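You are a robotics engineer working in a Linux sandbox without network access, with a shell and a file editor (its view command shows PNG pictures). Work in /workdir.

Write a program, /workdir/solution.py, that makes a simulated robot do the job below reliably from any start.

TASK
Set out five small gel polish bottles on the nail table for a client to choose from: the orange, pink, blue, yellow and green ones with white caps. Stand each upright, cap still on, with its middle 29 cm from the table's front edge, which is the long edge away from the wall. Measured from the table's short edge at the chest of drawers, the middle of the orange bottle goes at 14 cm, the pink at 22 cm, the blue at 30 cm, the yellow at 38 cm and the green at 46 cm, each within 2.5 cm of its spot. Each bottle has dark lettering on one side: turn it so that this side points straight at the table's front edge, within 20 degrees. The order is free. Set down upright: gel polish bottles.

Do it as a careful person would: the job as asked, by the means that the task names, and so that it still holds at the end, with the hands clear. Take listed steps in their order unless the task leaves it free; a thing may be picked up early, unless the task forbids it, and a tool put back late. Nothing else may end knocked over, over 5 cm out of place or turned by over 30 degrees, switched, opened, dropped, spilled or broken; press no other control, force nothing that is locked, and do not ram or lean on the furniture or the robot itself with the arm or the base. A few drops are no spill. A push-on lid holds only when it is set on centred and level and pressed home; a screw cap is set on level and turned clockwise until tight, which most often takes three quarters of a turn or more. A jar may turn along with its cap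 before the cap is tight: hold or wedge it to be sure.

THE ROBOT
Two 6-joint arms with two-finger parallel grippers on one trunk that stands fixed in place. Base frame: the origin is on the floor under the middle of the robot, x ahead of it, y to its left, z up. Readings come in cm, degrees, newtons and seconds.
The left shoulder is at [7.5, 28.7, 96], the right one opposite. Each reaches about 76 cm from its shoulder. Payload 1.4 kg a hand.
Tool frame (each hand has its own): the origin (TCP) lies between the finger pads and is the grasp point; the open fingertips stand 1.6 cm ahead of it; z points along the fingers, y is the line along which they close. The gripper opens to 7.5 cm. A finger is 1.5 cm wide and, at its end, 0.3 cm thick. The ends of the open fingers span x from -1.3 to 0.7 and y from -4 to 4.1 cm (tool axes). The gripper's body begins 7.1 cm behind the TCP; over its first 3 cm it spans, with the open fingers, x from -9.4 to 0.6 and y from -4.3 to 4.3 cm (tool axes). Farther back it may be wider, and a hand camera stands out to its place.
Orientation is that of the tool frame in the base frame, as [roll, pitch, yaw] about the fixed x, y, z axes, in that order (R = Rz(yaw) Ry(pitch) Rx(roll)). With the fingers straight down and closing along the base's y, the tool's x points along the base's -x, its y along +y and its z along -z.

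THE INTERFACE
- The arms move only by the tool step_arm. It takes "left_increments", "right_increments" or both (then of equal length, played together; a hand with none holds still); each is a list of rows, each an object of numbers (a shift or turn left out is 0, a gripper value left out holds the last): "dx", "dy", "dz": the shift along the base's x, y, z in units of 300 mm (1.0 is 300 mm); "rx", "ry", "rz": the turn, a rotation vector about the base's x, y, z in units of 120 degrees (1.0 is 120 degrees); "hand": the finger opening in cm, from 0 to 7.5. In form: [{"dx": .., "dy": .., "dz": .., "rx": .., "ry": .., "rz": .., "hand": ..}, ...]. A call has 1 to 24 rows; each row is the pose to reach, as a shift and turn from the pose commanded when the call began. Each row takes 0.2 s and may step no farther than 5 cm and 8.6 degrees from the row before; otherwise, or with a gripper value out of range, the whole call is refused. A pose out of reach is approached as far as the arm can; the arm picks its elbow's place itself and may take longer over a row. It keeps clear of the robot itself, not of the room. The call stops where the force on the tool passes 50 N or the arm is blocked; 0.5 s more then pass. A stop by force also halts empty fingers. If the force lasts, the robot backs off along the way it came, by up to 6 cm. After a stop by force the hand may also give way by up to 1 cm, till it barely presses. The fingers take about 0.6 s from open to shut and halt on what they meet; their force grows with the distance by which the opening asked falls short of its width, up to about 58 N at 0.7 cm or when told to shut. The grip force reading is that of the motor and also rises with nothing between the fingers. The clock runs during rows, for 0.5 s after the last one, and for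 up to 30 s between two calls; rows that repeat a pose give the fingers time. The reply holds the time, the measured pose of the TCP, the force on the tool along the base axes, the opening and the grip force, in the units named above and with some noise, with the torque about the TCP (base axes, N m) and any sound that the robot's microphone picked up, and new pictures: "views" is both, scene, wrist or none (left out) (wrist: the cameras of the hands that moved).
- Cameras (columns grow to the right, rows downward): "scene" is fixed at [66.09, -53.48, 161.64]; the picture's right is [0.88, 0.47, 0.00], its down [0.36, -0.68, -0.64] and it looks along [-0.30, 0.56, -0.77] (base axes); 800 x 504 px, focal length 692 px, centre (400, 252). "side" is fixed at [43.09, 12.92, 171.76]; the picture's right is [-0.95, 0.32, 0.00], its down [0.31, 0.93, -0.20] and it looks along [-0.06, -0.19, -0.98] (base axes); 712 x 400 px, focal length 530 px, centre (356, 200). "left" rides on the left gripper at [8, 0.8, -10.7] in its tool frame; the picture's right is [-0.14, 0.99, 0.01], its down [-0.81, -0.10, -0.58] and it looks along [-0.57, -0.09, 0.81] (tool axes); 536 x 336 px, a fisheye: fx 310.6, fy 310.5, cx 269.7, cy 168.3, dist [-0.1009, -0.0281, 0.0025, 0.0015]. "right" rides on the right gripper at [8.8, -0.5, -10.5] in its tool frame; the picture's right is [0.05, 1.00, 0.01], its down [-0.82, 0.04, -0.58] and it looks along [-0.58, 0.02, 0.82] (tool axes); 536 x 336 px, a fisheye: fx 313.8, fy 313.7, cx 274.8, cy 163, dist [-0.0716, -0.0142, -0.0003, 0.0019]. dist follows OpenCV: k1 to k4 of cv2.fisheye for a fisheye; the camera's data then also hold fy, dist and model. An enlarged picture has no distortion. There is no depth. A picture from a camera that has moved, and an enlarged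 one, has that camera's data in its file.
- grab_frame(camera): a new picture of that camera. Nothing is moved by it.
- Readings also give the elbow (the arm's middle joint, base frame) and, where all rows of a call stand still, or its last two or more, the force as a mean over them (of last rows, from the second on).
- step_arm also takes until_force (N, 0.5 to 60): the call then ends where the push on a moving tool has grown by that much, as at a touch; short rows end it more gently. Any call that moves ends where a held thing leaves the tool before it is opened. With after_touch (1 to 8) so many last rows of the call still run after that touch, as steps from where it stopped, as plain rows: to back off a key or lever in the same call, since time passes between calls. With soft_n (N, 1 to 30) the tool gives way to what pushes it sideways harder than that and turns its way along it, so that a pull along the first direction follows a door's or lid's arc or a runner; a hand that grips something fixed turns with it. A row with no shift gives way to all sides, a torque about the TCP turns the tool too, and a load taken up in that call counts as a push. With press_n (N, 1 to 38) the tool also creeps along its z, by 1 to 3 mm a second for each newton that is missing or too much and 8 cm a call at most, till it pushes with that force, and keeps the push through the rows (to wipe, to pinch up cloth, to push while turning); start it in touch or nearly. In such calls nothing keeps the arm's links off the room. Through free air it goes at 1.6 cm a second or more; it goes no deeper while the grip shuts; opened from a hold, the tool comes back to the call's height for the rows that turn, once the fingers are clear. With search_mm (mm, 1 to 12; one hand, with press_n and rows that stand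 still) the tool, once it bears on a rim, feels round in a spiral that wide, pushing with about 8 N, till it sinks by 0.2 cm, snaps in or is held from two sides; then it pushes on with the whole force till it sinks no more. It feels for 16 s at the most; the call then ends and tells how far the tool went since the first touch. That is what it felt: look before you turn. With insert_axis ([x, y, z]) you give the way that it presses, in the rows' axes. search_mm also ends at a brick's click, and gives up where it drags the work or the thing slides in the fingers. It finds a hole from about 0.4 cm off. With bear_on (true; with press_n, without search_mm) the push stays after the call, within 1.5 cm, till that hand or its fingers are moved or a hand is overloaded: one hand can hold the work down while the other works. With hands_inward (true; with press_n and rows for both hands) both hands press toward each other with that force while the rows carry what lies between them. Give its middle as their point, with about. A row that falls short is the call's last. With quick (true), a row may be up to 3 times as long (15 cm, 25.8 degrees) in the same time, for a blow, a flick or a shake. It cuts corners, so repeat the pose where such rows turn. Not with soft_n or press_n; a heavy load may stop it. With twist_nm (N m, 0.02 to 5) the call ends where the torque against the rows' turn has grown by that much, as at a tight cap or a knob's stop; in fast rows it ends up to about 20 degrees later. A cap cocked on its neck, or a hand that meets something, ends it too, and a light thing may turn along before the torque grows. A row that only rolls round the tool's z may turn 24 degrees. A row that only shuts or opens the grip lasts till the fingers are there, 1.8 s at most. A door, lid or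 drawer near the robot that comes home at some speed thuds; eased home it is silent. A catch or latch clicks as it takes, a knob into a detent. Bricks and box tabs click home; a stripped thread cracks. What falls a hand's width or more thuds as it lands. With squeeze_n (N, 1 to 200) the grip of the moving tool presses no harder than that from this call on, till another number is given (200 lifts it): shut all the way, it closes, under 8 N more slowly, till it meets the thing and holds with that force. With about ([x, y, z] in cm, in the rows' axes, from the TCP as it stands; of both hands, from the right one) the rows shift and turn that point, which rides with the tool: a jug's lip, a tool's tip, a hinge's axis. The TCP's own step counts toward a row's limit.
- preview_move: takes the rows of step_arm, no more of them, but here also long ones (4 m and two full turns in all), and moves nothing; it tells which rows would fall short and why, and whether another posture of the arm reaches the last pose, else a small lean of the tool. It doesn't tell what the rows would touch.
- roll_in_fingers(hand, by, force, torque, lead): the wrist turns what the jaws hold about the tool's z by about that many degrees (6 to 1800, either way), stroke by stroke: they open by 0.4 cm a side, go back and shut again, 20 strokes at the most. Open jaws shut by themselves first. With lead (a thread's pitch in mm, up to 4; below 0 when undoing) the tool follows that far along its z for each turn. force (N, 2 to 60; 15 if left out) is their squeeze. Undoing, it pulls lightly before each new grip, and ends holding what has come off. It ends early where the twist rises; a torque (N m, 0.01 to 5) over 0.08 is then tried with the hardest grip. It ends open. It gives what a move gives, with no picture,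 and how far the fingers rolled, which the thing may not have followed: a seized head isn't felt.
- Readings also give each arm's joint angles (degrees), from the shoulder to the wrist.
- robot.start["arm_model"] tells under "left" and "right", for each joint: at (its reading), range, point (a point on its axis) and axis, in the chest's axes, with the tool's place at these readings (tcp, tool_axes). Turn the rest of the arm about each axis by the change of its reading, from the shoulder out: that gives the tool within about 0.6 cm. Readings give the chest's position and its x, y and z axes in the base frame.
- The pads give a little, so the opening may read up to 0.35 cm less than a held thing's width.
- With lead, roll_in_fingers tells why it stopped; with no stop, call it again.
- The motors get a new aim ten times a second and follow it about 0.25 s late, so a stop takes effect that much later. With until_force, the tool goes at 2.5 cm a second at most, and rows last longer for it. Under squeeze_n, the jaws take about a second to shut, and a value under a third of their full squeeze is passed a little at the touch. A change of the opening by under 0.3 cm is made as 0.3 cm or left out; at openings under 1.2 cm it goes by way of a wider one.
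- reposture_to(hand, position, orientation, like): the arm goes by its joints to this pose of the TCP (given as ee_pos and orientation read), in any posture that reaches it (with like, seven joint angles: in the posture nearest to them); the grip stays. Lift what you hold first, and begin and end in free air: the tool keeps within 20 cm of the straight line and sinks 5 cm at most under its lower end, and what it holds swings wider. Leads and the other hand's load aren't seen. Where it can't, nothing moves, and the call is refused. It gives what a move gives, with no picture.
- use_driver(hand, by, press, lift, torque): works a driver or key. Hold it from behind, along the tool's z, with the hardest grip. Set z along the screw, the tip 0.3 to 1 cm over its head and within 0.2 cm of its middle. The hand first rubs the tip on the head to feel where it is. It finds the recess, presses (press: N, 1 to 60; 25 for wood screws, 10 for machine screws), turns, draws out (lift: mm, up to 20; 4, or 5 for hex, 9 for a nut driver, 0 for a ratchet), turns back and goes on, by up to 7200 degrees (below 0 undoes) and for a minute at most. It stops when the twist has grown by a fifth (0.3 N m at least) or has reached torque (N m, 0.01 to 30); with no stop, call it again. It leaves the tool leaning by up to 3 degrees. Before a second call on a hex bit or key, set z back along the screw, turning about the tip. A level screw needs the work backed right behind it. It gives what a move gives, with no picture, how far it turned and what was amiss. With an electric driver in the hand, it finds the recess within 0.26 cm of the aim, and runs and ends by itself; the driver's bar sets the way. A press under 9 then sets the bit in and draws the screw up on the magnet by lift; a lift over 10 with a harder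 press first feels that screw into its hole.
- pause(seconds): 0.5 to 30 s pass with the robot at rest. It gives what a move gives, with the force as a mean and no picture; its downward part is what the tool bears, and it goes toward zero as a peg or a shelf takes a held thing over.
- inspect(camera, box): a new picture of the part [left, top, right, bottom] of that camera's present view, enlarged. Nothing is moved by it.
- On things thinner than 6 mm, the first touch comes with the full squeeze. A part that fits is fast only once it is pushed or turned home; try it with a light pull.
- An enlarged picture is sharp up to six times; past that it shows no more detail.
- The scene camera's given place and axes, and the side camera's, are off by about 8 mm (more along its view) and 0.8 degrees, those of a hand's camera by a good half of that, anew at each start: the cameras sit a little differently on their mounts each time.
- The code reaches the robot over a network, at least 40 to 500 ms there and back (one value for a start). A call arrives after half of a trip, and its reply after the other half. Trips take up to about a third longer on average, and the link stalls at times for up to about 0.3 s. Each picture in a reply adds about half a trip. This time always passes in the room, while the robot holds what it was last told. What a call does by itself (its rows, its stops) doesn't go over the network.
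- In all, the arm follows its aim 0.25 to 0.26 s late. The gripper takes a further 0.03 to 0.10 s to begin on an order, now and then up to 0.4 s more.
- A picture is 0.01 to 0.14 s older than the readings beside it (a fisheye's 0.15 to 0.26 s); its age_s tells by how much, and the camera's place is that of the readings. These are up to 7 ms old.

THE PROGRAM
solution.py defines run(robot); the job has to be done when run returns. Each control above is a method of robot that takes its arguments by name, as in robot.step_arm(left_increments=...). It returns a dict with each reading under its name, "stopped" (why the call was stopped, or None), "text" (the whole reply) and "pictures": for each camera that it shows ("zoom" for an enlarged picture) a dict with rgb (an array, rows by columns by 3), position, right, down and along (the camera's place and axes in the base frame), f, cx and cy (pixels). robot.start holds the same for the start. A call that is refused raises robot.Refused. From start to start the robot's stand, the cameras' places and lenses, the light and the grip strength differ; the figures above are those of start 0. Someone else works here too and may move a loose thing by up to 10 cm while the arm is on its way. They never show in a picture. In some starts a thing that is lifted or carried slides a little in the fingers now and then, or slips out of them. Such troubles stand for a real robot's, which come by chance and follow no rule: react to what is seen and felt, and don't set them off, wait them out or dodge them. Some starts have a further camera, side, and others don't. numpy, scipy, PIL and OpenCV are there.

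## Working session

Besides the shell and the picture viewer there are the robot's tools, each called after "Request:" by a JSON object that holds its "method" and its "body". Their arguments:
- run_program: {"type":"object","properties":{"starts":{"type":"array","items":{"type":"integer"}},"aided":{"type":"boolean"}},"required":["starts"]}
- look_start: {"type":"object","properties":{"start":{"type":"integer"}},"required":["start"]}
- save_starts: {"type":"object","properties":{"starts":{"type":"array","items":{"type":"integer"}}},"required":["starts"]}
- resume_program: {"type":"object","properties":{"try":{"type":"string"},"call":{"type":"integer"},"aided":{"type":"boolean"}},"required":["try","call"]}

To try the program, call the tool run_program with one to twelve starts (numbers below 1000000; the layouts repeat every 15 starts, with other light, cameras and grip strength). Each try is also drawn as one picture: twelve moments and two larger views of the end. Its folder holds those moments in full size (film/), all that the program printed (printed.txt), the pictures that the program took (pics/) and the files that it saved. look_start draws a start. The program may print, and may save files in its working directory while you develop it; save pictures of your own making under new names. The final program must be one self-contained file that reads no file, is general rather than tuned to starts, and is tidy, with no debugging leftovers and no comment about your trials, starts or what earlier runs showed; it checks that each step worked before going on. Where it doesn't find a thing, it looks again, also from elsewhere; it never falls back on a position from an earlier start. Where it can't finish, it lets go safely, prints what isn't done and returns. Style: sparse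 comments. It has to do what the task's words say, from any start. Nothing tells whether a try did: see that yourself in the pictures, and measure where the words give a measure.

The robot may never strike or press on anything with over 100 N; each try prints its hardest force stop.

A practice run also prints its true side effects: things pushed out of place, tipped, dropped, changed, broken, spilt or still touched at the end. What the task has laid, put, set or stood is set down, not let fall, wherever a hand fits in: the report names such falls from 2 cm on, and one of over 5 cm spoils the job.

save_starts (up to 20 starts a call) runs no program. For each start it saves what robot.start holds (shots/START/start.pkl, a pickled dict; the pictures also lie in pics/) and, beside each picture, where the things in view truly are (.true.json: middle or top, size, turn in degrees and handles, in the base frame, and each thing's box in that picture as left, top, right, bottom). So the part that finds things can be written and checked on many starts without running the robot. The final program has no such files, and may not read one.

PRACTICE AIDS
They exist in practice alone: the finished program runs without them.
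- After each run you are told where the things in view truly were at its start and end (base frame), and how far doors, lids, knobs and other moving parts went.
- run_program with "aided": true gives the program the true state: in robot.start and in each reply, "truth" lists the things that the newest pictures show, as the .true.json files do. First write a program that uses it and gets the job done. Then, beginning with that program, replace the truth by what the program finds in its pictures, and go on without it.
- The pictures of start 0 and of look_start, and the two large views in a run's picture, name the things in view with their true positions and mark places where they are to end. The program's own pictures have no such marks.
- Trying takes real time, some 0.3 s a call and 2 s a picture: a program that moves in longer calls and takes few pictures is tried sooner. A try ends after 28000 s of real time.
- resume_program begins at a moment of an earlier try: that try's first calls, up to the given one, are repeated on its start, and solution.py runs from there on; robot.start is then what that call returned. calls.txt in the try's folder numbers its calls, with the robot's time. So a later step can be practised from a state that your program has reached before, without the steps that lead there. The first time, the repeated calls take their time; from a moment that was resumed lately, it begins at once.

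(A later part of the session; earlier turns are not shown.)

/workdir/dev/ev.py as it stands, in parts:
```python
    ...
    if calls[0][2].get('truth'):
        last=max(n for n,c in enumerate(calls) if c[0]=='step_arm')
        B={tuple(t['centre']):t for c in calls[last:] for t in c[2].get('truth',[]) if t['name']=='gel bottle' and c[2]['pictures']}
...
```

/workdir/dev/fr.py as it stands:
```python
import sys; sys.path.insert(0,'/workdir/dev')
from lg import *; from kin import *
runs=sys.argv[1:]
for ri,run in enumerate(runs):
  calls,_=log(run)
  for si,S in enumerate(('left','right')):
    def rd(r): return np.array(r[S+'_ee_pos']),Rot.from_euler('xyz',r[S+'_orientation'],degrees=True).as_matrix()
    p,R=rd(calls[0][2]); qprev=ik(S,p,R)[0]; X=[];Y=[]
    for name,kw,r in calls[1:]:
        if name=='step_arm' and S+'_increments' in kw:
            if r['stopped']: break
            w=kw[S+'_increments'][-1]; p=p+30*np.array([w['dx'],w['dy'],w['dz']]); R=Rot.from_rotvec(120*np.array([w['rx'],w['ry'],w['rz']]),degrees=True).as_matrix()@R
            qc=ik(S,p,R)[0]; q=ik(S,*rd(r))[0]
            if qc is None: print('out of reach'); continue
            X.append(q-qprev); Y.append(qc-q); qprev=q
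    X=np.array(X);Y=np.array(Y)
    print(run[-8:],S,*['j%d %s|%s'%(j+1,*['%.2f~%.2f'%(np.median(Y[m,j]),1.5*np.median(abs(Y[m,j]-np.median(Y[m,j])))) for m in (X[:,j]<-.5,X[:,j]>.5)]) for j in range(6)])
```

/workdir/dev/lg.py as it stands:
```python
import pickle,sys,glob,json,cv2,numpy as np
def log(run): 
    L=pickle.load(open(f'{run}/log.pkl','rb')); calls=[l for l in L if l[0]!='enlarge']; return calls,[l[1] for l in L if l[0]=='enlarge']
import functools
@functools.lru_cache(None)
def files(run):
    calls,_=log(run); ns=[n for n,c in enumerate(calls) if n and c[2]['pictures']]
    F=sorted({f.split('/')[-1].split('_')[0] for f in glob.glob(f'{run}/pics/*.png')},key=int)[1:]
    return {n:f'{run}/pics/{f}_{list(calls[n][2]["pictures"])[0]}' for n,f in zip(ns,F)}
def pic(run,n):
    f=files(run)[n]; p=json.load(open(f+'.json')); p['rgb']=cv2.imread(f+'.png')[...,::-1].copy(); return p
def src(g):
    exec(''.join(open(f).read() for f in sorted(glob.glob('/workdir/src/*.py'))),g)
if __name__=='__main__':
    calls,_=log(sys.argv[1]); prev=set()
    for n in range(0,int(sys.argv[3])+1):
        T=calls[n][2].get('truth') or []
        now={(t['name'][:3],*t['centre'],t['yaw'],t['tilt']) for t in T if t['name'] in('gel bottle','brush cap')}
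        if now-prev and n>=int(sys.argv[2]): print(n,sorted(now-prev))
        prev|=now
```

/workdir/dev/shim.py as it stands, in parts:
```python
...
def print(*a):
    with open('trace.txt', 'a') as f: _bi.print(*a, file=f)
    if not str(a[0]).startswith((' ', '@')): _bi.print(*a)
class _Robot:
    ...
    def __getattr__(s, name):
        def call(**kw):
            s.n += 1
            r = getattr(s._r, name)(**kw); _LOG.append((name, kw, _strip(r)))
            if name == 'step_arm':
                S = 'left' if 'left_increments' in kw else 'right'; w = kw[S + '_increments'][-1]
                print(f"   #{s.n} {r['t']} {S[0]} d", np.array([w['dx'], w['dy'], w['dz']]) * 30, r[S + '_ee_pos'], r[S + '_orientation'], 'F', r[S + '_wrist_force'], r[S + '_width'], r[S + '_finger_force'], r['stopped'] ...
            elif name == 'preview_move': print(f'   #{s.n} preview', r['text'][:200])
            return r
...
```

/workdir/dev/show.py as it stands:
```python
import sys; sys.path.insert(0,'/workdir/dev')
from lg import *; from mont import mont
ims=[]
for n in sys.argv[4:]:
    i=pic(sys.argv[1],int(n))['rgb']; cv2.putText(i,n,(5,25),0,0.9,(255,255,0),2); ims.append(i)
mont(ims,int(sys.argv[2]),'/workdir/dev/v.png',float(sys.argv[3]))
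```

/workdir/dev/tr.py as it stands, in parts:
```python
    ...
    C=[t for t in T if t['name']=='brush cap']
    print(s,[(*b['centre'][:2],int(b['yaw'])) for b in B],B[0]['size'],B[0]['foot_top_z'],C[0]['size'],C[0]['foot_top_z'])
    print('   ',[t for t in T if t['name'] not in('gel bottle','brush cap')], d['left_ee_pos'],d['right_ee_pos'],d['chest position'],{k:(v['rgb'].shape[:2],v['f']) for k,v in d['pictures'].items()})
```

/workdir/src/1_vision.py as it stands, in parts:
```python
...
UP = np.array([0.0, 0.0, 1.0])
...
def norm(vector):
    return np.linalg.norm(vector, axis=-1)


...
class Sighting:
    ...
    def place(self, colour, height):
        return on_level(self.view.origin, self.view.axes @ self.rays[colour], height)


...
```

Request:
{"method": "run_program", "body": {"starts": [1,2,4,5,6,7], "aided": true}}

```text
start 1: the program ran to its end; ended at 324 s after 210 calls; force stops 0; side effects: none; picture: runs/007_start1/film.png
truly, at the start (base frame, cm): gel bottle middle [47.6, -14.8, 76.4], turned -26.0 degrees; nail table top [71.5, 46.3, 74.2], turned -86.0 degrees; gel bottle middle [45.1, -7.1, 76.4], turned -156.0 degrees; gel bottle middle [46.4, 0.9, 76.4], turned -141.0 degrees; gel bottle middle [43.8, 8.6, 76.4], turned -136.0 degrees; gel bottle middle [45.2, 16.6, 76.4], turned -36.0 degrees; brush cap middle [47.6, -14.8, 77.9], turned -26.0 degrees; brush cap middle [45.1, -7.1, 77.9], turned -156.0 degrees; brush cap middle [43.8, 8.6, 77.9], turned -136.0 degrees; brush cap middle [45.2, 16.6, 77.9], turned -36.0 degrees; brush cap middle [45.4, 27.5, 77.9], turned 94.0 degrees; brush cap middle [46.4, 0.9, 77.9], turned -141.0 degrees; gel bottle middle [45.4, 27.5, 76.4], turned 94.0 degrees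; worn emery board middle [64.0, 22.8, 74.4], turned 2.0 degrees; wax picker pencil middle [64.2, 25.7, 74.6], turned 5.0 degrees; thirty second key middle [71.4, 10.3, 82.8], slid to -0.0 (shut 0.0, open 0.1)
truly, at the end (base frame, cm): gel bottle middle [59.9, -14.0, 76.4], turned -85.0 degrees; nail table top [71.5, 46.3, 74.2], turned -86.0 degrees; gel bottle middle [59.4, -5.8, 76.4], turned -86.0 degrees; gel bottle middle [58.9, 0.5, 76.4], turned -86.0 degrees; gel bottle middle [58.1, 8.3, 76.4], turned -86.0 degrees; gel bottle middle [57.3, 16.9, 76.4], turned -86.0 degrees; brush cap middle [45.4, 27.5, 77.9], turned 94.0 degrees; gel bottle middle [45.4, 27.5, 76.4], turned 94.0 degrees; brush cap middle [57.3, 16.9, 77.9], turned -86.0 degrees; brush cap middle [59.9, -14.0, 77.9], turned -85.0 degrees; brush cap middle [58.1, 8.3, 77.9], turned -86.0 degrees; brush cap middle [59.4, -5.8, 77.9], turned -86.0 degrees
truly, parts that move: thirty second key slides from 0 (shut) to 1 (open) mm: -0 at the start, -0 to -0 on the way, -0 at the end; ninety second key slides from 0 (shut) to 1 (open) mm: -0 at the start, -0 to -0 on the way, -0 at the end; sixty second key slides from 0 (shut) to 1 (open) mm: -0 at the start, -0 to -0 on the way, -0 at the end; tweezer arm turns from 0 (shut) to 3 (open) degrees: -0 at the start, -0 to -0 on the way, -0 at the end; curing lamp drawer slides from 0 (shut) to 98 (open) mm: 0 at the start, 0 to 0 on the way, 0 at the end
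All five bottles stand on their spots with the lettering to the front.

start 2: the program ran to its end; ended at 237 s after 179 calls; force stops 0; side effects: none; picture: runs/007_start2/film.png
truly, at the start (base frame, cm): gel bottle middle [37.0, -13.1, 78.9], turned -34.0 degrees; nail table top [69.9, 44.9, 76.7], turned -94.0 degrees; gel bottle middle [35.6, -5.0, 78.9], turned -164.0 degrees; gel bottle middle [38.1, 2.9, 78.9], turned -149.0 degrees; gel bottle middle [36.6, 11.0, 78.9], turned -144.0 degrees; gel bottle middle [39.1, 18.9, 78.9], turned -44.0 degrees; brush cap middle [37.0, -13.1, 80.5], turned -34.0 degrees; brush cap middle [36.6, 11.0, 80.5], turned -144.0 degrees; brush cap middle [35.6, -5.0, 80.5], turned -164.0 degrees; brush cap middle [39.1, 18.9, 80.5], turned -44.0 degrees; brush cap middle [38.1, 2.9, 80.5], turned -149.0 degrees; brush cap middle [40.9, 29.8, 80.5], turned 86.0 degrees; gel bottle middle [40.9, 29.8, 78.9], turned 86.0 degrees; worn emery board middle [58.9, 22.4, 76.9], turned -6.0 degrees; thirty second key middle [64.5, 8.7, 85.4], slid to -0.0 (shut 0.0, open 0.2); sixty second key middle [64.3, 4.7, 85.4], slid to -0.0 (shut 0.0, open 0.2)
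truly, at the end (base frame, cm): gel bottle middle [48.8, -13.9, 78.9], turned -94.0 degrees; nail table top [69.9, 44.9, 76.7], turned -94.0 degrees; gel bottle middle [49.4, -6.5, 78.9], turned -98.0 degrees; gel bottle middle [50.4, 1.5, 78.9], turned -86.0 degrees; gel bottle middle [50.7, 8.2, 78.9], turned -95.0 degrees; gel bottle middle [50.8, 17.2, 78.9], turned -94.0 degrees; brush cap middle [40.9, 29.8, 80.5], turned 86.0 degrees; gel bottle middle [40.9, 29.8, 78.9], turned 86.0 degrees; brush cap middle [48.8, -13.9, 80.5], turned -94.0 degrees; brush cap middle [50.8, 17.2, 80.5], turned -94.0 degrees; brush cap middle [49.4, -6.5, 80.5], turned -98.0 degrees; brush cap middle [50.7, 8.2, 80.5], turned -95.0 degrees; brush cap middle [50.4, 1.5, 80.5], turned -86.0 degrees; worn emery board middle [58.9, 22.4, 76.9], turned -6.0 degrees; wax picker pencil middle [59.6, 25.2, 77.0], turned -3.0 degrees; rhinestone wheel cover middle [60.7, 38.4, 77.8], turned to 141.5 degrees (shut 0.0, open 360.0)
truly, parts that move: thirty second key slides from 0 (shut) to 2 (open) mm: -0 at the start, -0 to -0 on the way, -0 at the end; sixty second key slides from 0 (shut) to 2 (open) mm: -0 at the start, -0 to -0 on the way, -0 at the end; ninety second key slides from 0 (shut) to 2 (open) mm: -0 at the start, -0 to -0 on the way, -0 at the end; rhinestone wheel cover turns from 0 (shut) to 360 (open) degrees: 141.5 at the start, 141.5 to 141.5 on the way, 141.5 at the end; curing lamp drawer slides from 0 (shut) to 100 (open) mm: 0 at the start, 0 to 0 on the way, 0 at the end
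All five bottles stand on their spots with the lettering to the front.

start 4: the program ran to its end; ended at 280 s after 185 calls; force stops 0; side effects: none; picture: runs/007_start4/film.png
truly, at the start (base frame, cm): gel bottle middle [44.9, -6.3, 78.7], turned -24.0 degrees; nail table top [66.9, 56.6, 76.5], turned -84.0 degrees; gel bottle middle [42.0, 1.4, 78.7], turned -154.0 degrees; gel bottle middle [43.1, 9.6, 78.7], turned -139.0 degrees; gel bottle middle [40.2, 17.3, 78.7], turned -134.0 degrees; gel bottle middle [41.3, 25.5, 78.7], turned -34.0 degrees; brush cap middle [40.2, 17.3, 80.3], turned -134.0 degrees; brush cap middle [43.1, 9.6, 80.3], turned -139.0 degrees; brush cap middle [41.3, 25.5, 80.3], turned -34.0 degrees; brush cap middle [42.0, 1.4, 80.3], turned -154.0 degrees; brush cap middle [41.0, 36.5, 80.3], turned 96.0 degrees; gel bottle middle [41.0, 36.5, 78.7], turned 96.0 degrees; brush cap middle [44.9, -6.3, 80.3], turned -24.0 degrees; worn emery board middle [60.1, 32.4, 76.7], turned 4.0 degrees; thirty second key middle [68.1, 20.0, 85.2], slid to -0.0 (shut 0.0, open 0.2); sixty second key middle [68.5, 16.0, 85.2], slid to -0.0 (shut 0.0, open 0.2)
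truly, at the end (base frame, cm): gel bottle middle [57.2, -5.6, 78.7], turned -84.0 degrees; nail table top [66.9, 56.6, 76.5], turned -84.0 degrees; gel bottle middle [55.5, 0.8, 78.7], turned -86.0 degrees; gel bottle middle [54.1, 9.7, 78.7], turned -85.0 degrees; gel bottle middle [53.7, 17.5, 78.7], turned -83.0 degrees; gel bottle middle [53.4, 26.7, 78.7], turned -81.0 degrees; brush cap middle [41.0, 36.5, 80.3], turned 96.0 degrees; gel bottle middle [41.0, 36.5, 78.7], turned 96.0 degrees; brush cap middle [53.4, 26.7, 80.3], turned -81.0 degrees; brush cap middle [53.7, 17.5, 80.3], turned -83.0 degrees; brush cap middle [54.1, 9.7, 80.3], turned -85.0 degrees; brush cap middle [57.2, -5.6, 80.3], turned -84.0 degrees; worn emery board middle [60.1, 32.4, 76.7], turned 4.0 degrees; wax picker pencil middle [60.3, 35.4, 76.8], turned 7.0 degrees; brush cap middle [55.5, 0.8, 80.3], turned -86.0 degrees
truly, parts that move: thirty second key slides from 0 (shut) to 2 (open) mm: -0 at the start, -0 to -0 on the way, -0 at the end; sixty second key slides from 0 (shut) to 2 (open) mm: -0 at the start, -0 to -0 on the way, -0 at the end; ninety second key slides from 0 (shut) to 2 (open) mm: -0 at the start, -0 to -0 on the way, -0 at the end; curing lamp drawer slides from 0 (shut) to 100 (open) mm: 0 at the start, 0 to 0 on the way, 0 at the end; tweezer arm turns from 0 (shut) to 3 (open) degrees: -0 at the start, -0 to -0 on the way, -0 at the end
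All five bottles stand on their spots with the lettering to the front.

start 5: the program ran to its end; ended at 261 s after 185 calls; force stops 0; side effects: none; picture: runs/007_start5/film.png
truly, at the start (base frame, cm): gel bottle middle [39.1, -13.1, 79.0], turned -30.0 degrees; nail table top [67.7, 47.1, 76.7], turned -90.0 degrees; gel bottle middle [37.0, -5.1, 79.0], turned -160.0 degrees; gel bottle middle [39.0, 2.9, 79.0], turned -145.0 degrees; gel bottle middle [36.9, 10.9, 79.0], turned -140.0 degrees; gel bottle middle [38.9, 18.9, 79.0], turned -40.0 degrees; brush cap middle [36.9, 10.9, 80.5], turned -140.0 degrees; brush cap middle [38.9, 18.9, 80.5], turned -40.0 degrees; brush cap middle [39.0, 2.9, 80.5], turned -145.0 degrees; brush cap middle [39.8, 29.9, 80.5], turned 90.0 degrees; gel bottle middle [39.8, 29.9, 79.0], turned 90.0 degrees; brush cap middle [37.0, -5.1, 80.5], turned -160.0 degrees; brush cap middle [39.1, -13.1, 80.5], turned -30.0 degrees; worn emery board middle [58.4, 23.8, 76.9], turned -2.0 degrees; thirty second key middle [64.9, 10.6, 85.4], slid to -0.0 (shut 0.0, open 0.2); wax picker pencil middle [58.8, 26.7, 77.1], turned 1.0 degrees
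truly, at the end (base frame, cm): gel bottle middle [50.9, -13.6, 79.0], turned -89.0 degrees; nail table top [67.7, 47.1, 76.7], turned -90.0 degrees; gel bottle middle [51.3, -5.7, 79.0], turned -90.0 degrees; gel bottle middle [50.9, 2.1, 79.0], turned -89.0 degrees; gel bottle middle [50.9, 10.2, 79.0], turned -91.0 degrees; gel bottle middle [51.2, 18.8, 79.0], turned -89.0 degrees; brush cap middle [39.8, 29.9, 80.5], turned 90.0 degrees; gel bottle middle [39.8, 29.9, 79.0], turned 90.0 degrees; brush cap middle [51.2, 18.8, 80.5], turned -89.0 degrees; brush cap middle [50.9, -13.6, 80.5], turned -89.0 degrees; brush cap middle [50.9, 10.2, 80.5], turned -91.0 degrees; brush cap middle [51.3, -5.7, 80.5], turned -90.0 degrees; brush cap middle [50.9, 2.1, 80.5], turned -89.0 degrees; worn emery board middle [58.4, 23.8, 76.9], turned -2.0 degrees; wax picker pencil middle [58.8, 26.7, 77.1], turned 1.0 degrees; rhinestone wheel cover middle [59.0, 40.0, 77.8], turned to 178.6 degrees (shut 0.0, open 360.0)
truly, parts that move: thirty second key slides from 0 (shut) to 2 (open) mm: -0 at the start, -0 to -0 on the way, -0 at the end; rhinestone wheel cover turns from 0 (shut) to 360 (open) degrees: 178.6 at the start, 178.6 to 178.6 on the way, 178.6 at the end; sixty second key slides from 0 (shut) to 2 (open) mm: -0 at the start, -0 to -0 on the way, -0 at the end; ninety second key slides from 0 (shut) to 2 (open) mm: -0 at the start, -0 to -0 on the way, -0 at the end; tweezer arm turns from 0 (shut) to 3 (open) degrees: -0 at the start, -0 to -0 on the way, -0 at the end; curing lamp drawer slides from 0 (shut) to 100 (open) mm: 0 at the start, 0 to 0 on the way, 0 at the end
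All five bottles stand on their spots with the lettering to the front.

start 6: the program ran to its end; ended at 297 s after 289 calls; force stops 0; side effects: none; picture: runs/007_start6/film.png
truly, at the start (base frame, cm): gel bottle middle [38.3, -14.3, 80.0], turned -35.0 degrees; nail table top [72.9, 43.9, 77.7], turned -95.0 degrees; gel bottle middle [37.0, -6.0, 80.0], turned -165.0 degrees; gel bottle middle [39.7, 1.9, 80.0], turned -150.0 degrees; gel bottle middle [38.4, 10.2, 80.0], turned -145.0 degrees; gel bottle middle [41.1, 18.1, 80.0], turned -45.0 degrees; brush cap middle [38.3, -14.3, 81.6], turned -35.0 degrees; brush cap middle [37.0, -6.0, 81.6], turned -165.0 degrees; brush cap middle [38.4, 10.2, 81.6], turned -145.0 degrees; brush cap middle [41.1, 18.1, 81.6], turned -45.0 degrees; brush cap middle [39.7, 1.9, 81.6], turned -150.0 degrees; brush cap middle [43.0, 29.1, 81.6], turned 85.0 degrees; gel bottle middle [43.0, 29.1, 80.0], turned 85.0 degrees; worn emery board middle [61.2, 21.3, 77.9], turned -7.0 degrees; ninety second key middle [66.0, -0.9, 86.6], slid to -0.0 (shut 0.0, open 0.2); wax picker pencil middle [62.0, 24.2, 78.1], turned -4.0 degrees
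truly, at the end (base frame, cm): gel bottle middle [49.9, -16.0, 80.0], turned -94.0 degrees; nail table top [72.9, 43.9, 77.7], turned -95.0 degrees; gel bottle middle [51.6, -8.4, 80.0], turned -98.0 degrees; gel bottle middle [51.7, 0.1, 80.0], turned -87.0 degrees; gel bottle middle [52.5, 6.7, 80.0], turned -96.0 degrees; gel bottle middle [52.8, 15.7, 80.0], turned -95.0 degrees; brush cap middle [43.0, 29.1, 81.6], turned 85.0 degrees; gel bottle middle [43.0, 29.1, 80.0], turned 85.0 degrees; brush cap middle [49.9, -16.0, 81.6], turned -94.0 degrees; brush cap middle [52.8, 15.7, 81.6], turned -95.0 degrees; brush cap middle [51.6, -8.4, 81.6], turned -98.0 degrees; brush cap middle [52.5, 6.7, 81.6], turned -96.0 degrees; brush cap middle [51.7, 0.1, 81.6], turned -87.0 degrees; worn emery board middle [61.2, 21.3, 77.9], turned -7.0 degrees; wax picker pencil middle [62.0, 24.2, 78.1], turned -4.0 degrees
truly, parts that move: ninety second key slides from 0 (shut) to 2 (open) mm: -0 at the start, -0 to -0 on the way, -0 at the end; sixty second key slides from 0 (shut) to 2 (open) mm: -0 at the start, -0 to -0 on the way, -0 at the end; thirty second key slides from 0 (shut) to 2 (open) mm: -0 at the start, -0 to -0 on the way, -0 at the end; tweezer arm turns from 0 (shut) to 3 (open) degrees: -0 at the start, -0 to -0 on the way, -0 at the end; curing lamp drawer slides from 0 (shut) to 102 (open) mm: 0 at the start, 0 to 0 on the way, 0 at the end
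All five bottles stand on their spots with the lettering to the front.

start 7: the program ran to its end; ended at 317 s after 215 calls; force stops 0; side effects: none; picture: runs/007_start7/film.png
truly, at the start (base frame, cm): gel bottle middle [42.8, -17.1, 77.6], turned -35.0 degrees; nail table top [76.5, 40.4, 75.4], turned -95.0 degrees; gel bottle middle [41.4, -9.0, 77.6], turned -165.0 degrees; gel bottle middle [44.1, -1.1, 77.6], turned -150.0 degrees; gel bottle middle [42.7, 7.0, 77.6], turned -145.0 degrees; gel bottle middle [45.3, 14.8, 77.6], turned -45.0 degrees; brush cap middle [41.4, -9.0, 79.2], turned -165.0 degrees; brush cap middle [42.8, -17.1, 79.2], turned -35.0 degrees; brush cap middle [42.7, 7.0, 79.2], turned -145.0 degrees; brush cap middle [45.3, 14.8, 79.2], turned -45.0 degrees; brush cap middle [44.1, -1.1, 79.2], turned -150.0 degrees; brush cap middle [47.2, 25.7, 79.2], turned 85.0 degrees; gel bottle middle [47.2, 25.7, 77.6], turned 85.0 degrees; wax picker pencil middle [63.1, 21.4, 75.8], turned -3.0 degrees; worn emery board middle [65.1, 18.0, 75.6], turned -7.0 degrees; ninety second key middle [69.9, -3.7, 84.1], slid to -0.0 (shut 0.0, open 0.2)
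truly, at the end (base frame, cm): gel bottle middle [54.1, -18.3, 77.6], turned -93.0 degrees; nail table top [76.5, 40.4, 75.4], turned -95.0 degrees; gel bottle middle [55.6, -11.2, 77.6], turned -95.0 degrees; gel bottle middle [55.8, -2.7, 77.6], turned -93.0 degrees; gel bottle middle [56.0, 3.8, 77.6], turned -95.0 degrees; gel bottle middle [57.4, 12.9, 77.6], turned -95.0 degrees; brush cap middle [47.2, 25.7, 79.2], turned 85.0 degrees; gel bottle middle [47.2, 25.7, 77.6], turned 85.0 degrees; brush cap middle [54.1, -18.3, 79.2], turned -93.0 degrees; brush cap middle [55.6, -11.2, 79.2], turned -95.0 degrees; brush cap middle [57.4, 12.9, 79.2], turned -95.0 degrees; brush cap middle [56.0, 3.8, 79.2], turned -95.0 degrees; brush cap middle [55.8, -2.7, 79.2], turned -93.0 degrees
truly, parts that move: ninety second key slides from 0 (shut) to 2 (open) mm: -0 at the start, -0 to -0 on the way, -0 at the end; sixty second key slides from 0 (shut) to 2 (open) mm: -0 at the start, -0 to -0 on the way, -0 at the end; thirty second key slides from 0 (shut) to 2 (open) mm: -0 at the start, -0 to -0 on the way, -0 at the end; tweezer arm turns from 0 (shut) to 3 (open) degrees: -0 at the start, -0 to -0 on the way, -0 at the end; curing lamp drawer slides from 0 (shut) to 100 (open) mm: 0 at the start, 0 to 0 on the way, 0 at the end
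All five bottles stand on their spots with the lettering to the front.
```

```bash
cd /workdir; python3 dev/ev.py runs/007*; python3 dev/fr.py runs/007* | uniq -c; for r in runs/007*; do echo $r; grep in_hand $r/trace.txt | awk '{$1="";$2="";print}' | sed 's/(0.0s)//' | paste - - ; done; grep -h camera_shift runs/007*/trace.txt | grep -c None;  for r in runs/007*; do grep camera_shift $r/trace.txt | tail -2 | cut -d' ' -f3- | paste - -; done
```

```text
007_start1 t 321.0 moves 6 k 0.984 ['size 1.002'] 0.1,0.6/0 0.2,0.8/-1 0.2,-0.9/-1 0.0,-1.0/-1 -0.1,-0.4/-1
007_start2 t 233.2 moves 5 k 1.000 ['size 1.017'] -0.2,1.0/0 -0.0,0.4/-4 0.4,0.4/8 0.3,-0.9/-1 -0.2,0.1/0
007_start4 t 277.2 moves 5 k 1.000 ['size 1.018'] 0.3,0.3/-1 -0.6,-1.1/-3 -1.0,-0.1/-2 -0.5,-0.3/0 0.3,0.8/2
007_start5 t 258.2 moves 5 k 1.000 ['size 1.010'] -0.2,0.4/1 0.3,0.3/0 -0.1,0.1/1 0.0,0.2/-1 0.4,0.8/1
007_start6 t 296.9 moves 8 k 1.016 ['size 1.028'] -0.0,0.6/1 1.0,0.3/-3 0.4,0.8/8 0.7,-0.6/-1 0.2,0.4/0
007_start7 t 313.9 moves 6 k 1.000 ['size 1.018'] -0.6,0.7/2 0.3,-0.1/0 -0.2,0.4/2 -0.5,-1.1/0 0.2,0.1/0
      1 7_start1 left j1 -0.20~0.11|0.20~0.08 j2 -0.78~0.39|0.63~0.13 j3 -0.76~0.45|0.11~0.49 j4 -0.25~0.38|0.30~0.37 j5 -0.29~0.20|0.18~0.29 j6 -0.40~0.19|0.21~0.15
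      1 7_start1 right j1 -0.21~0.19|0.12~0.14 j2 -0.89~0.16|0.56~0.16 j3 -0.38~0.43|0.09~0.18 j4 -0.19~0.31|0.30~0.42 j5 -0.23~0.19|0.38~0.19 j6 -0.36~0.29|0.22~0.07
      1 7_start2 left j1 -0.11~0.25|0.20~0.12 j2 -0.79~0.32|0.46~0.21 j3 -0.34~0.51|0.10~0.44 j4 -0.25~0.25|0.27~0.44 j5 -0.31~0.05|0.34~0.12 j6 -0.28~0.14|0.24~0.08
      1 7_start2 right j1 -0.14~0.21|-0.02~0.25 j2 0.00~1.40|0.83~0.41 j3 -0.66~0.44|-0.32~0.71 j4 0.33~0.76|0.59~0.76 j5 -0.35~0.28|0.35~0.34 j6 -0.24~0.16|0.40~0.18
      1 7_start4 left j1 -0.24~0.12|0.22~0.09 j2 -0.80~0.37|0.48~0.11 j3 -0.47~0.25|0.29~0.29 j4 -0.47~0.47|0.17~0.32 j5 -0.28~0.14|0.23~0.26 j6 -0.23~0.19|0.21~0.24
      1 7_start4 right j1 -0.40~0.00|0.18~0.02 j2 -0.66~0.73|0.81~0.22 j3 -1.05~0.31|0.21~0.21 j4 -0.11~0.41|0.55~0.29 j5 -0.22~0.18|0.30~0.25 j6 -0.71~0.04|0.23~0.14
      1 7_start5 left j1 -0.23~0.14|0.20~0.15 j2 -0.57~0.24|0.55~0.24 j3 -0.73~0.32|0.05~0.38 j4 -0.31~0.31|0.23~0.31 j5 -0.17~0.30|0.31~0.12 j6 -0.26~0.09|0.26~0.12
      1 7_start5 right j1 -0.04~0.35|0.29~0.13 j2 -0.62~0.44|0.60~0.12 j3 -0.39~0.28|0.24~0.26 j4 -0.35~0.22|0.15~0.17 j5 -0.18~0.16|0.37~0.24 j6 -0.28~0.32|0.30~0.17
      1 7_start6 left j1 -0.18~0.05|0.19~0.11 j2 -0.84~0.21|0.63~0.23 j3 -0.56~0.38|0.08~0.46 j4 -0.32~0.36|0.38~0.21 j5 -0.25~0.28|0.39~0.15 j6 -0.36~0.05|0.25~0.24
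      1 7_start6 right j1 -0.27~0.10|0.17~0.07 j2 -0.88~0.36|0.64~0.24 j3 -0.38~0.38|0.18~0.53 j4 -0.42~0.41|0.05~0.33 j5 -0.32~0.11|0.32~0.15 j6 -0.33~0.19|0.43~0.13
      1 7_start7 left j1 -0.24~0.04|0.17~0.07 j2 -0.72~0.54|0.69~0.13 j3 -0.68~0.41|-0.01~0.31 j4 -0.30~0.23|0.30~0.21 j5 -0.24~0.09|0.35~0.03 j6 -0.40~0.09|0.37~0.13
      1 7_start7 right j1 -0.13~0.10|0.16~0.14 j2 -0.81~0.28|0.79~0.31 j3 -0.64~0.40|0.23~0.36 j4 -0.35~0.36|0.21~0.29 j5 -0.48~0.22|0.27~0.15 j6 -0.35~0.16|0.27~0.14
runs/007_start1
  [ 1.49 -0.09 3.53] [-0.48 0.02 -0.88] 0.019 	  [ 1.44 -0.07 3.5 ] [-0.5 0.01 -0.87] 0.017 
  [2.14 0.01 3.22] [-0.53 0.02 -0.85] 0.015 	  [2.15 0.03 3.23] [-0.55 0.01 -0.83] 0.015 
  [ 2.47 -0.05 2.88] [-0.57 -0. -0.82] 0.016 	  [ 2.41 -0.06 2.9 ] [-0.6 0. -0.8] 0.014 
  [ 3.25 -0.07 2.26] [-0.72 -0. -0.69] 0.015 	  [3.18 0. 2.35] [-0.77 0. -0.63] 0.014 
  [2.08 0.17 2.78] [-0.66 -0.04 -0.75] 0.015 	  [1.91 0.02 2.79] [-0.66 -0.03 -0.75] 0.017 
  [ 2.39 -0.01 2.94] [-0.58 0.01 -0.81] 0.012 	  [ 2.58 -0.05 2.96] [-0.62 0.02 -0.79] 0.013 
runs/007_start2
  [1.34 0.1 3.43] [-0.45 -0.02 -0.89] 0.016 	  [1.27 0.06 3.48] [-0.5 -0.01 -0.87] 0.010 
  [1.78 0.06 3.63] [-0.5 -0.03 -0.86] 0.019 	  [1.78 0.06 3.63] [-0.53 -0.02 -0.85] 0.018 
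  [2.01 0.07 3.44] [-0.43 0.01 -0.9 ] 0.025 	  [2.23 0.07 3.87] [-0.4 0.01 -0.92] 0.024 
  [1.57 0.18 3.48] [-0.51 -0.03 -0.86] 0.018 	  [1.71 0.15 5.1 ] [-0.51 -0.01 -0.86] 0.020 
  [1.42 0.18 3.31] [-0.49 -0.04 -0.87] 0.004 	  [2.06 0.21 4.47] [-0.54 -0.01 -0.84] 0.019 
runs/007_start4
  [ 1.8 -0.19 3.54] [-0.5 -0.03 -0.86] 0.017 	  [ 1.72 -0.15 3.51] [-0.54 -0.03 -0.84] 0.014 
  [ 1.12 -0.17 3.6 ] [-0.5 -0.04 -0.86] 0.010 	  [ 1.06 -0.16 3.66] [-0.53 -0.04 -0.85] 0.010 
  [ 2.28 -0.31 2.82] [-0.58 0.01 -0.82] 0.013 	  [ 2.29 -0.28 2.8 ] [-0.59 0. -0.81] 0.013 
  [ 1.57 -0.37 3.4 ] [-0.49 0.04 -0.87] 0.015 	  [ 1.54 -0.38 3.37] [-0.52 0.04 -0.86] 0.013 
  [ 2.84 -0.4 2.51] [-0.75 0.04 -0.66] 0.015 	  [ 2.74 -0.41 2.54] [-0.78 0.04 -0.62] 0.013 
runs/007_start5
  [1.5 0.25 3.51] [-0.48 -0.01 -0.88] 0.017 	  [1.44 0.24 3.55] [-0.52 -0.02 -0.86] 0.015 
  [ 1.66 -0.11 3.69] [-0.52 0.04 -0.85] 0.015 	  [ 1.66 -0.09 3.69] [-0.54 0.03 -0.84] 0.015 
  [1.47 0.01 3.49] [-0.48 0.02 -0.88] 0.019 	  [1.42 0.04 3.6 ] [-0.52 0.02 -0.86] 0.018 
  [ 1.82 -0.07 3.46] [-0.57 0.05 -0.82] 0.014 	  [ 1.83 -0.05 3.45] [-0.59 0.04 -0.81] 0.012 
  [1.37 0.05 3.34] [-0.47 0. -0.88] 0.009 	  [1.4 0.05 3.27] [-0.48 0.01 -0.88] 0.005 
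runs/007_start6
  [ 1.39 -0.06 3.46] [-0.49 0.02 -0.87] 0.023 	  [ 1.38 -0.05 3.5 ] [-0.51 0.02 -0.86] 0.021 
  [1.87 0.01 3.55] [-0.5 -0.02 -0.87] 0.020 	  [1.89 0.03 3.51] [-0.51 -0.02 -0.86] 0.021 
  [1.57 0.14 3.6 ] [-0.53 -0. -0.85] 0.017 	  [1.63 0.14 3.62] [-0.52 -0.01 -0.85] 0.016 
  [1.38 0.15 3.41] [-0.48 -0.02 -0.88] 0.010 	  [1.34 0.13 3.36] [-0.48 -0.02 -0.88] 0.010 
  [1.62 0.16 3.19] [-0.57 -0.02 -0.82] 0.012 	  [1.58 0.13 3.17] [-0.58 -0.02 -0.81] 0.012 
  [1.98 0.15 3.34] [-0.54 -0.03 -0.84] 0.014 	  [1.95 0.14 3.38] [-0.58 -0.02 -0.82] 0.014 
  [1.65 0.16 3.2 ] [-0.57 -0.03 -0.82] 0.012 	  [1.62 0.19 3.17] [-0.57 -0.03 -0.82] 0.012 
  [2.08 0.19 3.15] [-0.56 -0.03 -0.83] 0.014 	  [2.09 0.2 3.18] [-0.58 -0.03 -0.81] 0.013 
runs/007_start7
  [ 1.57 -0.13 3.51] [-0.49 0.04 -0.87] 0.017 	  [ 1.54 -0.11 3.52] [-0.51 0.03 -0.86] 0.017 
  [1.66 0.07 3.4 ] [-0.49 -0. -0.87] 0.018 	  [ 1.65 -0.04 3.46] [-0.52 -0. -0.85] 0.017 
  [ 2.62 -0.06 2.8 ] [-0.59 0.01 -0.81] 0.014 	  [ 2.58 -0.04 2.85] [-0.6 0.01 -0.8 ] 0.011 
  [1.37 0.1 3.34] [-0.45 -0.03 -0.89] 0.005 	  [1.39 0.08 3.32] [-0.47 -0.02 -0.88] 0.005 
  [1.77 0.12 2.99] [-0.62 -0.02 -0.79] 0.013 	  [2.16 0.09 3.7 ] [-0.63 -0.02 -0.77] 0.015 
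  [2.16 0.11 2.97] [-0.61 -0.02 -0.8 ] 0.012 	  [2.17 0.11 3. ] [-0.62 -0.02 -0.79] 0.008 
13
right 4.61 [-0.46 -0.08  0.35] (0.0s)	left 4.58 [-0.85 -0.08 -0.45] (0.0s)
right 4.58 [-0.52 -0.22  0.06] (0.0s)	left 4.59 [-0.93  0.23  0.42] (0.0s)
right 4.59 None (0.0s)	left 4.56 [ 0.56  0.37 -0.92] (0.0s)
right 4.61 [-0.25 -0.01 -0.3 ] (0.0s)	left 4.61 [-0.29 -0.21  0.87] (0.0s)
right 4.65 [-0.5  -0.26  0.36] (0.0s)	left 4.59 [-0.11  0.56 -0.3 ] (0.0s)
right 4.62 [-0.8   0.01  0.42] (0.0s)	left 4.56 [-0.71 -0.    0.2 ] (0.0s)
```

```bash
cd /workdir; cat > dev/an.py <<'E'
import sys; sys.path.insert(0,'/workdir/dev')
from lg import *; src(globals())
np.set_printoptions(precision=2,suppress=True,linewidth=200)
A=[]
for run in sys.argv[2:]:
    calls,_=log(run); held=None
    for n,(name,kw,r) in enumerate(calls):
        if name!='step_arm': continue
        S='left' if 'left_increments' in kw else 'right'; p=np.array(r[S+'_ee_pos']); R=Rotation.from_euler('xyz',r[S+'_orientation'],degrees=True).as_matrix(); w=r[S+'_width']
        T=[t for t in r['truth'] if t['name']=='gel bottle']; h=kw[S+'_increments'][-1].get('hand')
        t=min(T,key=lambda t:norm(np.array(t['centre'])-p)) if T else None
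        if h==0: held=[]; n0=n
        if held is not None and t:
            if h and h>1:
                z0=held[0][2]['foot_top_z'][0]
                d0=np.array(held[0][2]['centre'])-held[0][0]; d1=np.array(held[-1][2]['centre'])-held[-1][0]
                f=lambda d,R:np.array([d@np.cross(R[:,1],UP),d@R[:,1],d[2]])
                A.append(np.r_[f(d0,held[0][1]),f(d1,held[-1][1]),d1-d0,np.array(t['centre'])-held[-1][2]['centre']])
                if sys.argv[1]=='v' or np.ptp([x[3] for x in held])>.035: print(run[-8:],n0,S[0],'h',*['%.1f'%(x[2]['foot_top_z'][0]-z0) for x in held],'| w',*sorted({x[3] for x in held},reverse=True),'| tilt',max(x[2]['tilt'] for x in held),'jump',p-held[-1][0])
                held=None
            else: held.append((p,R,t,w))
A=np.array(A); print(len(A),'pick(fwd,left,up) place(..) change(xyz) release'); print('median',np.median(A,0)); print('std',A.std(0))
E
python3 dev/an.py q runs/006* runs/007*; grep -h survey runs/007_start6/trace.txt | cut -c50-230; grep -h camera_shift runs/007_start4/trace.txt | head -6; python3 dev/show.py runs/007_start4 2 1.0 4 5
```

```text
6_start0 67 r h 0.0 -0.1 1.1 -0.1 -0.1 -0.1 -0.1 -0.1 -0.1 | w 1.58 1.43 | tilt 5 jump [-1.31 -0.4  -1.87]
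7_start2 91 r h 0.0 0.0 0.8 1.5 0.8 0.8 0.8 0.5 0.2 0.1 -0.1 -0.1 0.0 | w 1.33 1.28 1.26 1.25 | tilt 4 jump [-0.48 -0.17 -0.66]
7_start2 128 r h 0.0 0.5 0.2 0.1 0.5 0.0 0.0 0.0 0.0 0.0 | w 1.57 1.47 | tilt 3 jump [ 0.    0.13 -0.02]
7_start2 158 r h 0.0 0.0 0.1 0.2 0.3 0.1 -0.1 -0.1 -0.1 | w 1.63 1.47 | tilt 4 jump [-0.02  0.02  0.1 ]
7_start7 159 r h 0.0 0.0 0.4 0.5 0.8 1.3 0.5 0.4 0.0 0.0 0.0 | w 1.62 1.51 | tilt 1 jump [0.07 0.04 0.08]
40 pick(fwd,left,up) place(..) change(xyz) release
median [-0.4  -0.2  -3.45 -0.42 -0.14 -3.43 -0.17  0.03 -0.01  0.    0.    0.  ]
std [0.55 0.39 0.43 0.33 0.4  0.63 0.31 0.47 0.5  0.07 0.06 0.05]
0 orange[17.24 15.17] 58 pink[15.22 23.23] -70 blue[17.2  31.34] -55 yellow[15.19 39.47] -50 green[17.18 47.55] 50? purple[18.23 58.64] None? (1.1s)
0 orange[17.21 15.16] 58 pink[15.18 23.21] -70 blue[17.17 31.28] -55 yellow[15.16 39.39] -49 green[29.03 46.01] 0 purple[18.18 58.54] None? (1.2s)
0 orange[17.22 15.16] 58 pink[15.19 23.2 ] -70 blue[17.16 31.28] -55 yellow[29.44 37.12] -1 green[29.01 46.03] 0 purple[18.18 58.54] None? (1.2s)
30 orange[28.79 14.48] -2 pink[15.18 23.21] -70 blue[17.16 31.29] -55 yellow[29.45 37.11] -1 green[29.01 46.01] 0 purple[18.18 58.52] None? (1.2s)
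30 orange[28.78 14.48] -2 pink[29.82 22.08] -3 blue[17.16 31.28] -55 yellow[29.44 37.1 ] -1 green[29.02 46.02] 0 purple[18.19 58.53] None? (1.1s)
29 orange[28.76 14.47] -2 pink[29.83 22.08] -3 blue[29.66 30.48] None? yellow[29.43 37.1 ] -1 green[29.01 46.02] 0 purple[18.2  58.53] None? (1.1s)
29 orange[28.77 14.48] -2 pink[29.83 22.11] -3 blue[19.32 30.98] -60 yellow[29.45 37.11] -1 green[29.02 46.03] 0 purple[18.18 58.53] None? (1.2s)
28 orange[28.75 14.49] -2 pink[29.81 22.09] -3 blue[29.85 30.24] -8? yellow[29.42 37.11] -1 green[28.98 46.01] 0 purple[18.17 58.52] None? (1.4s)
28 orange[28.76 14.48] -2 pink[29.83 22.09] -3 blue[29.25 30.47] 5 yellow[29.43 37.1 ] -1 green[28.99 46.  ] 0 purple[18.17 58.52] None? (1.2s)
@4 camera_shift: right 7.5 None (0.0s)
@5 camera_shift: left 7.5 None (0.0s)
@47 camera_shift: right 7.5 None (0.0s)
@48 camera_shift: left 4.59 None (0.0s)
@80 camera_shift: right 7.5 None (0.0s)
@81 camera_shift: left 4.62 None (0.0s)
```

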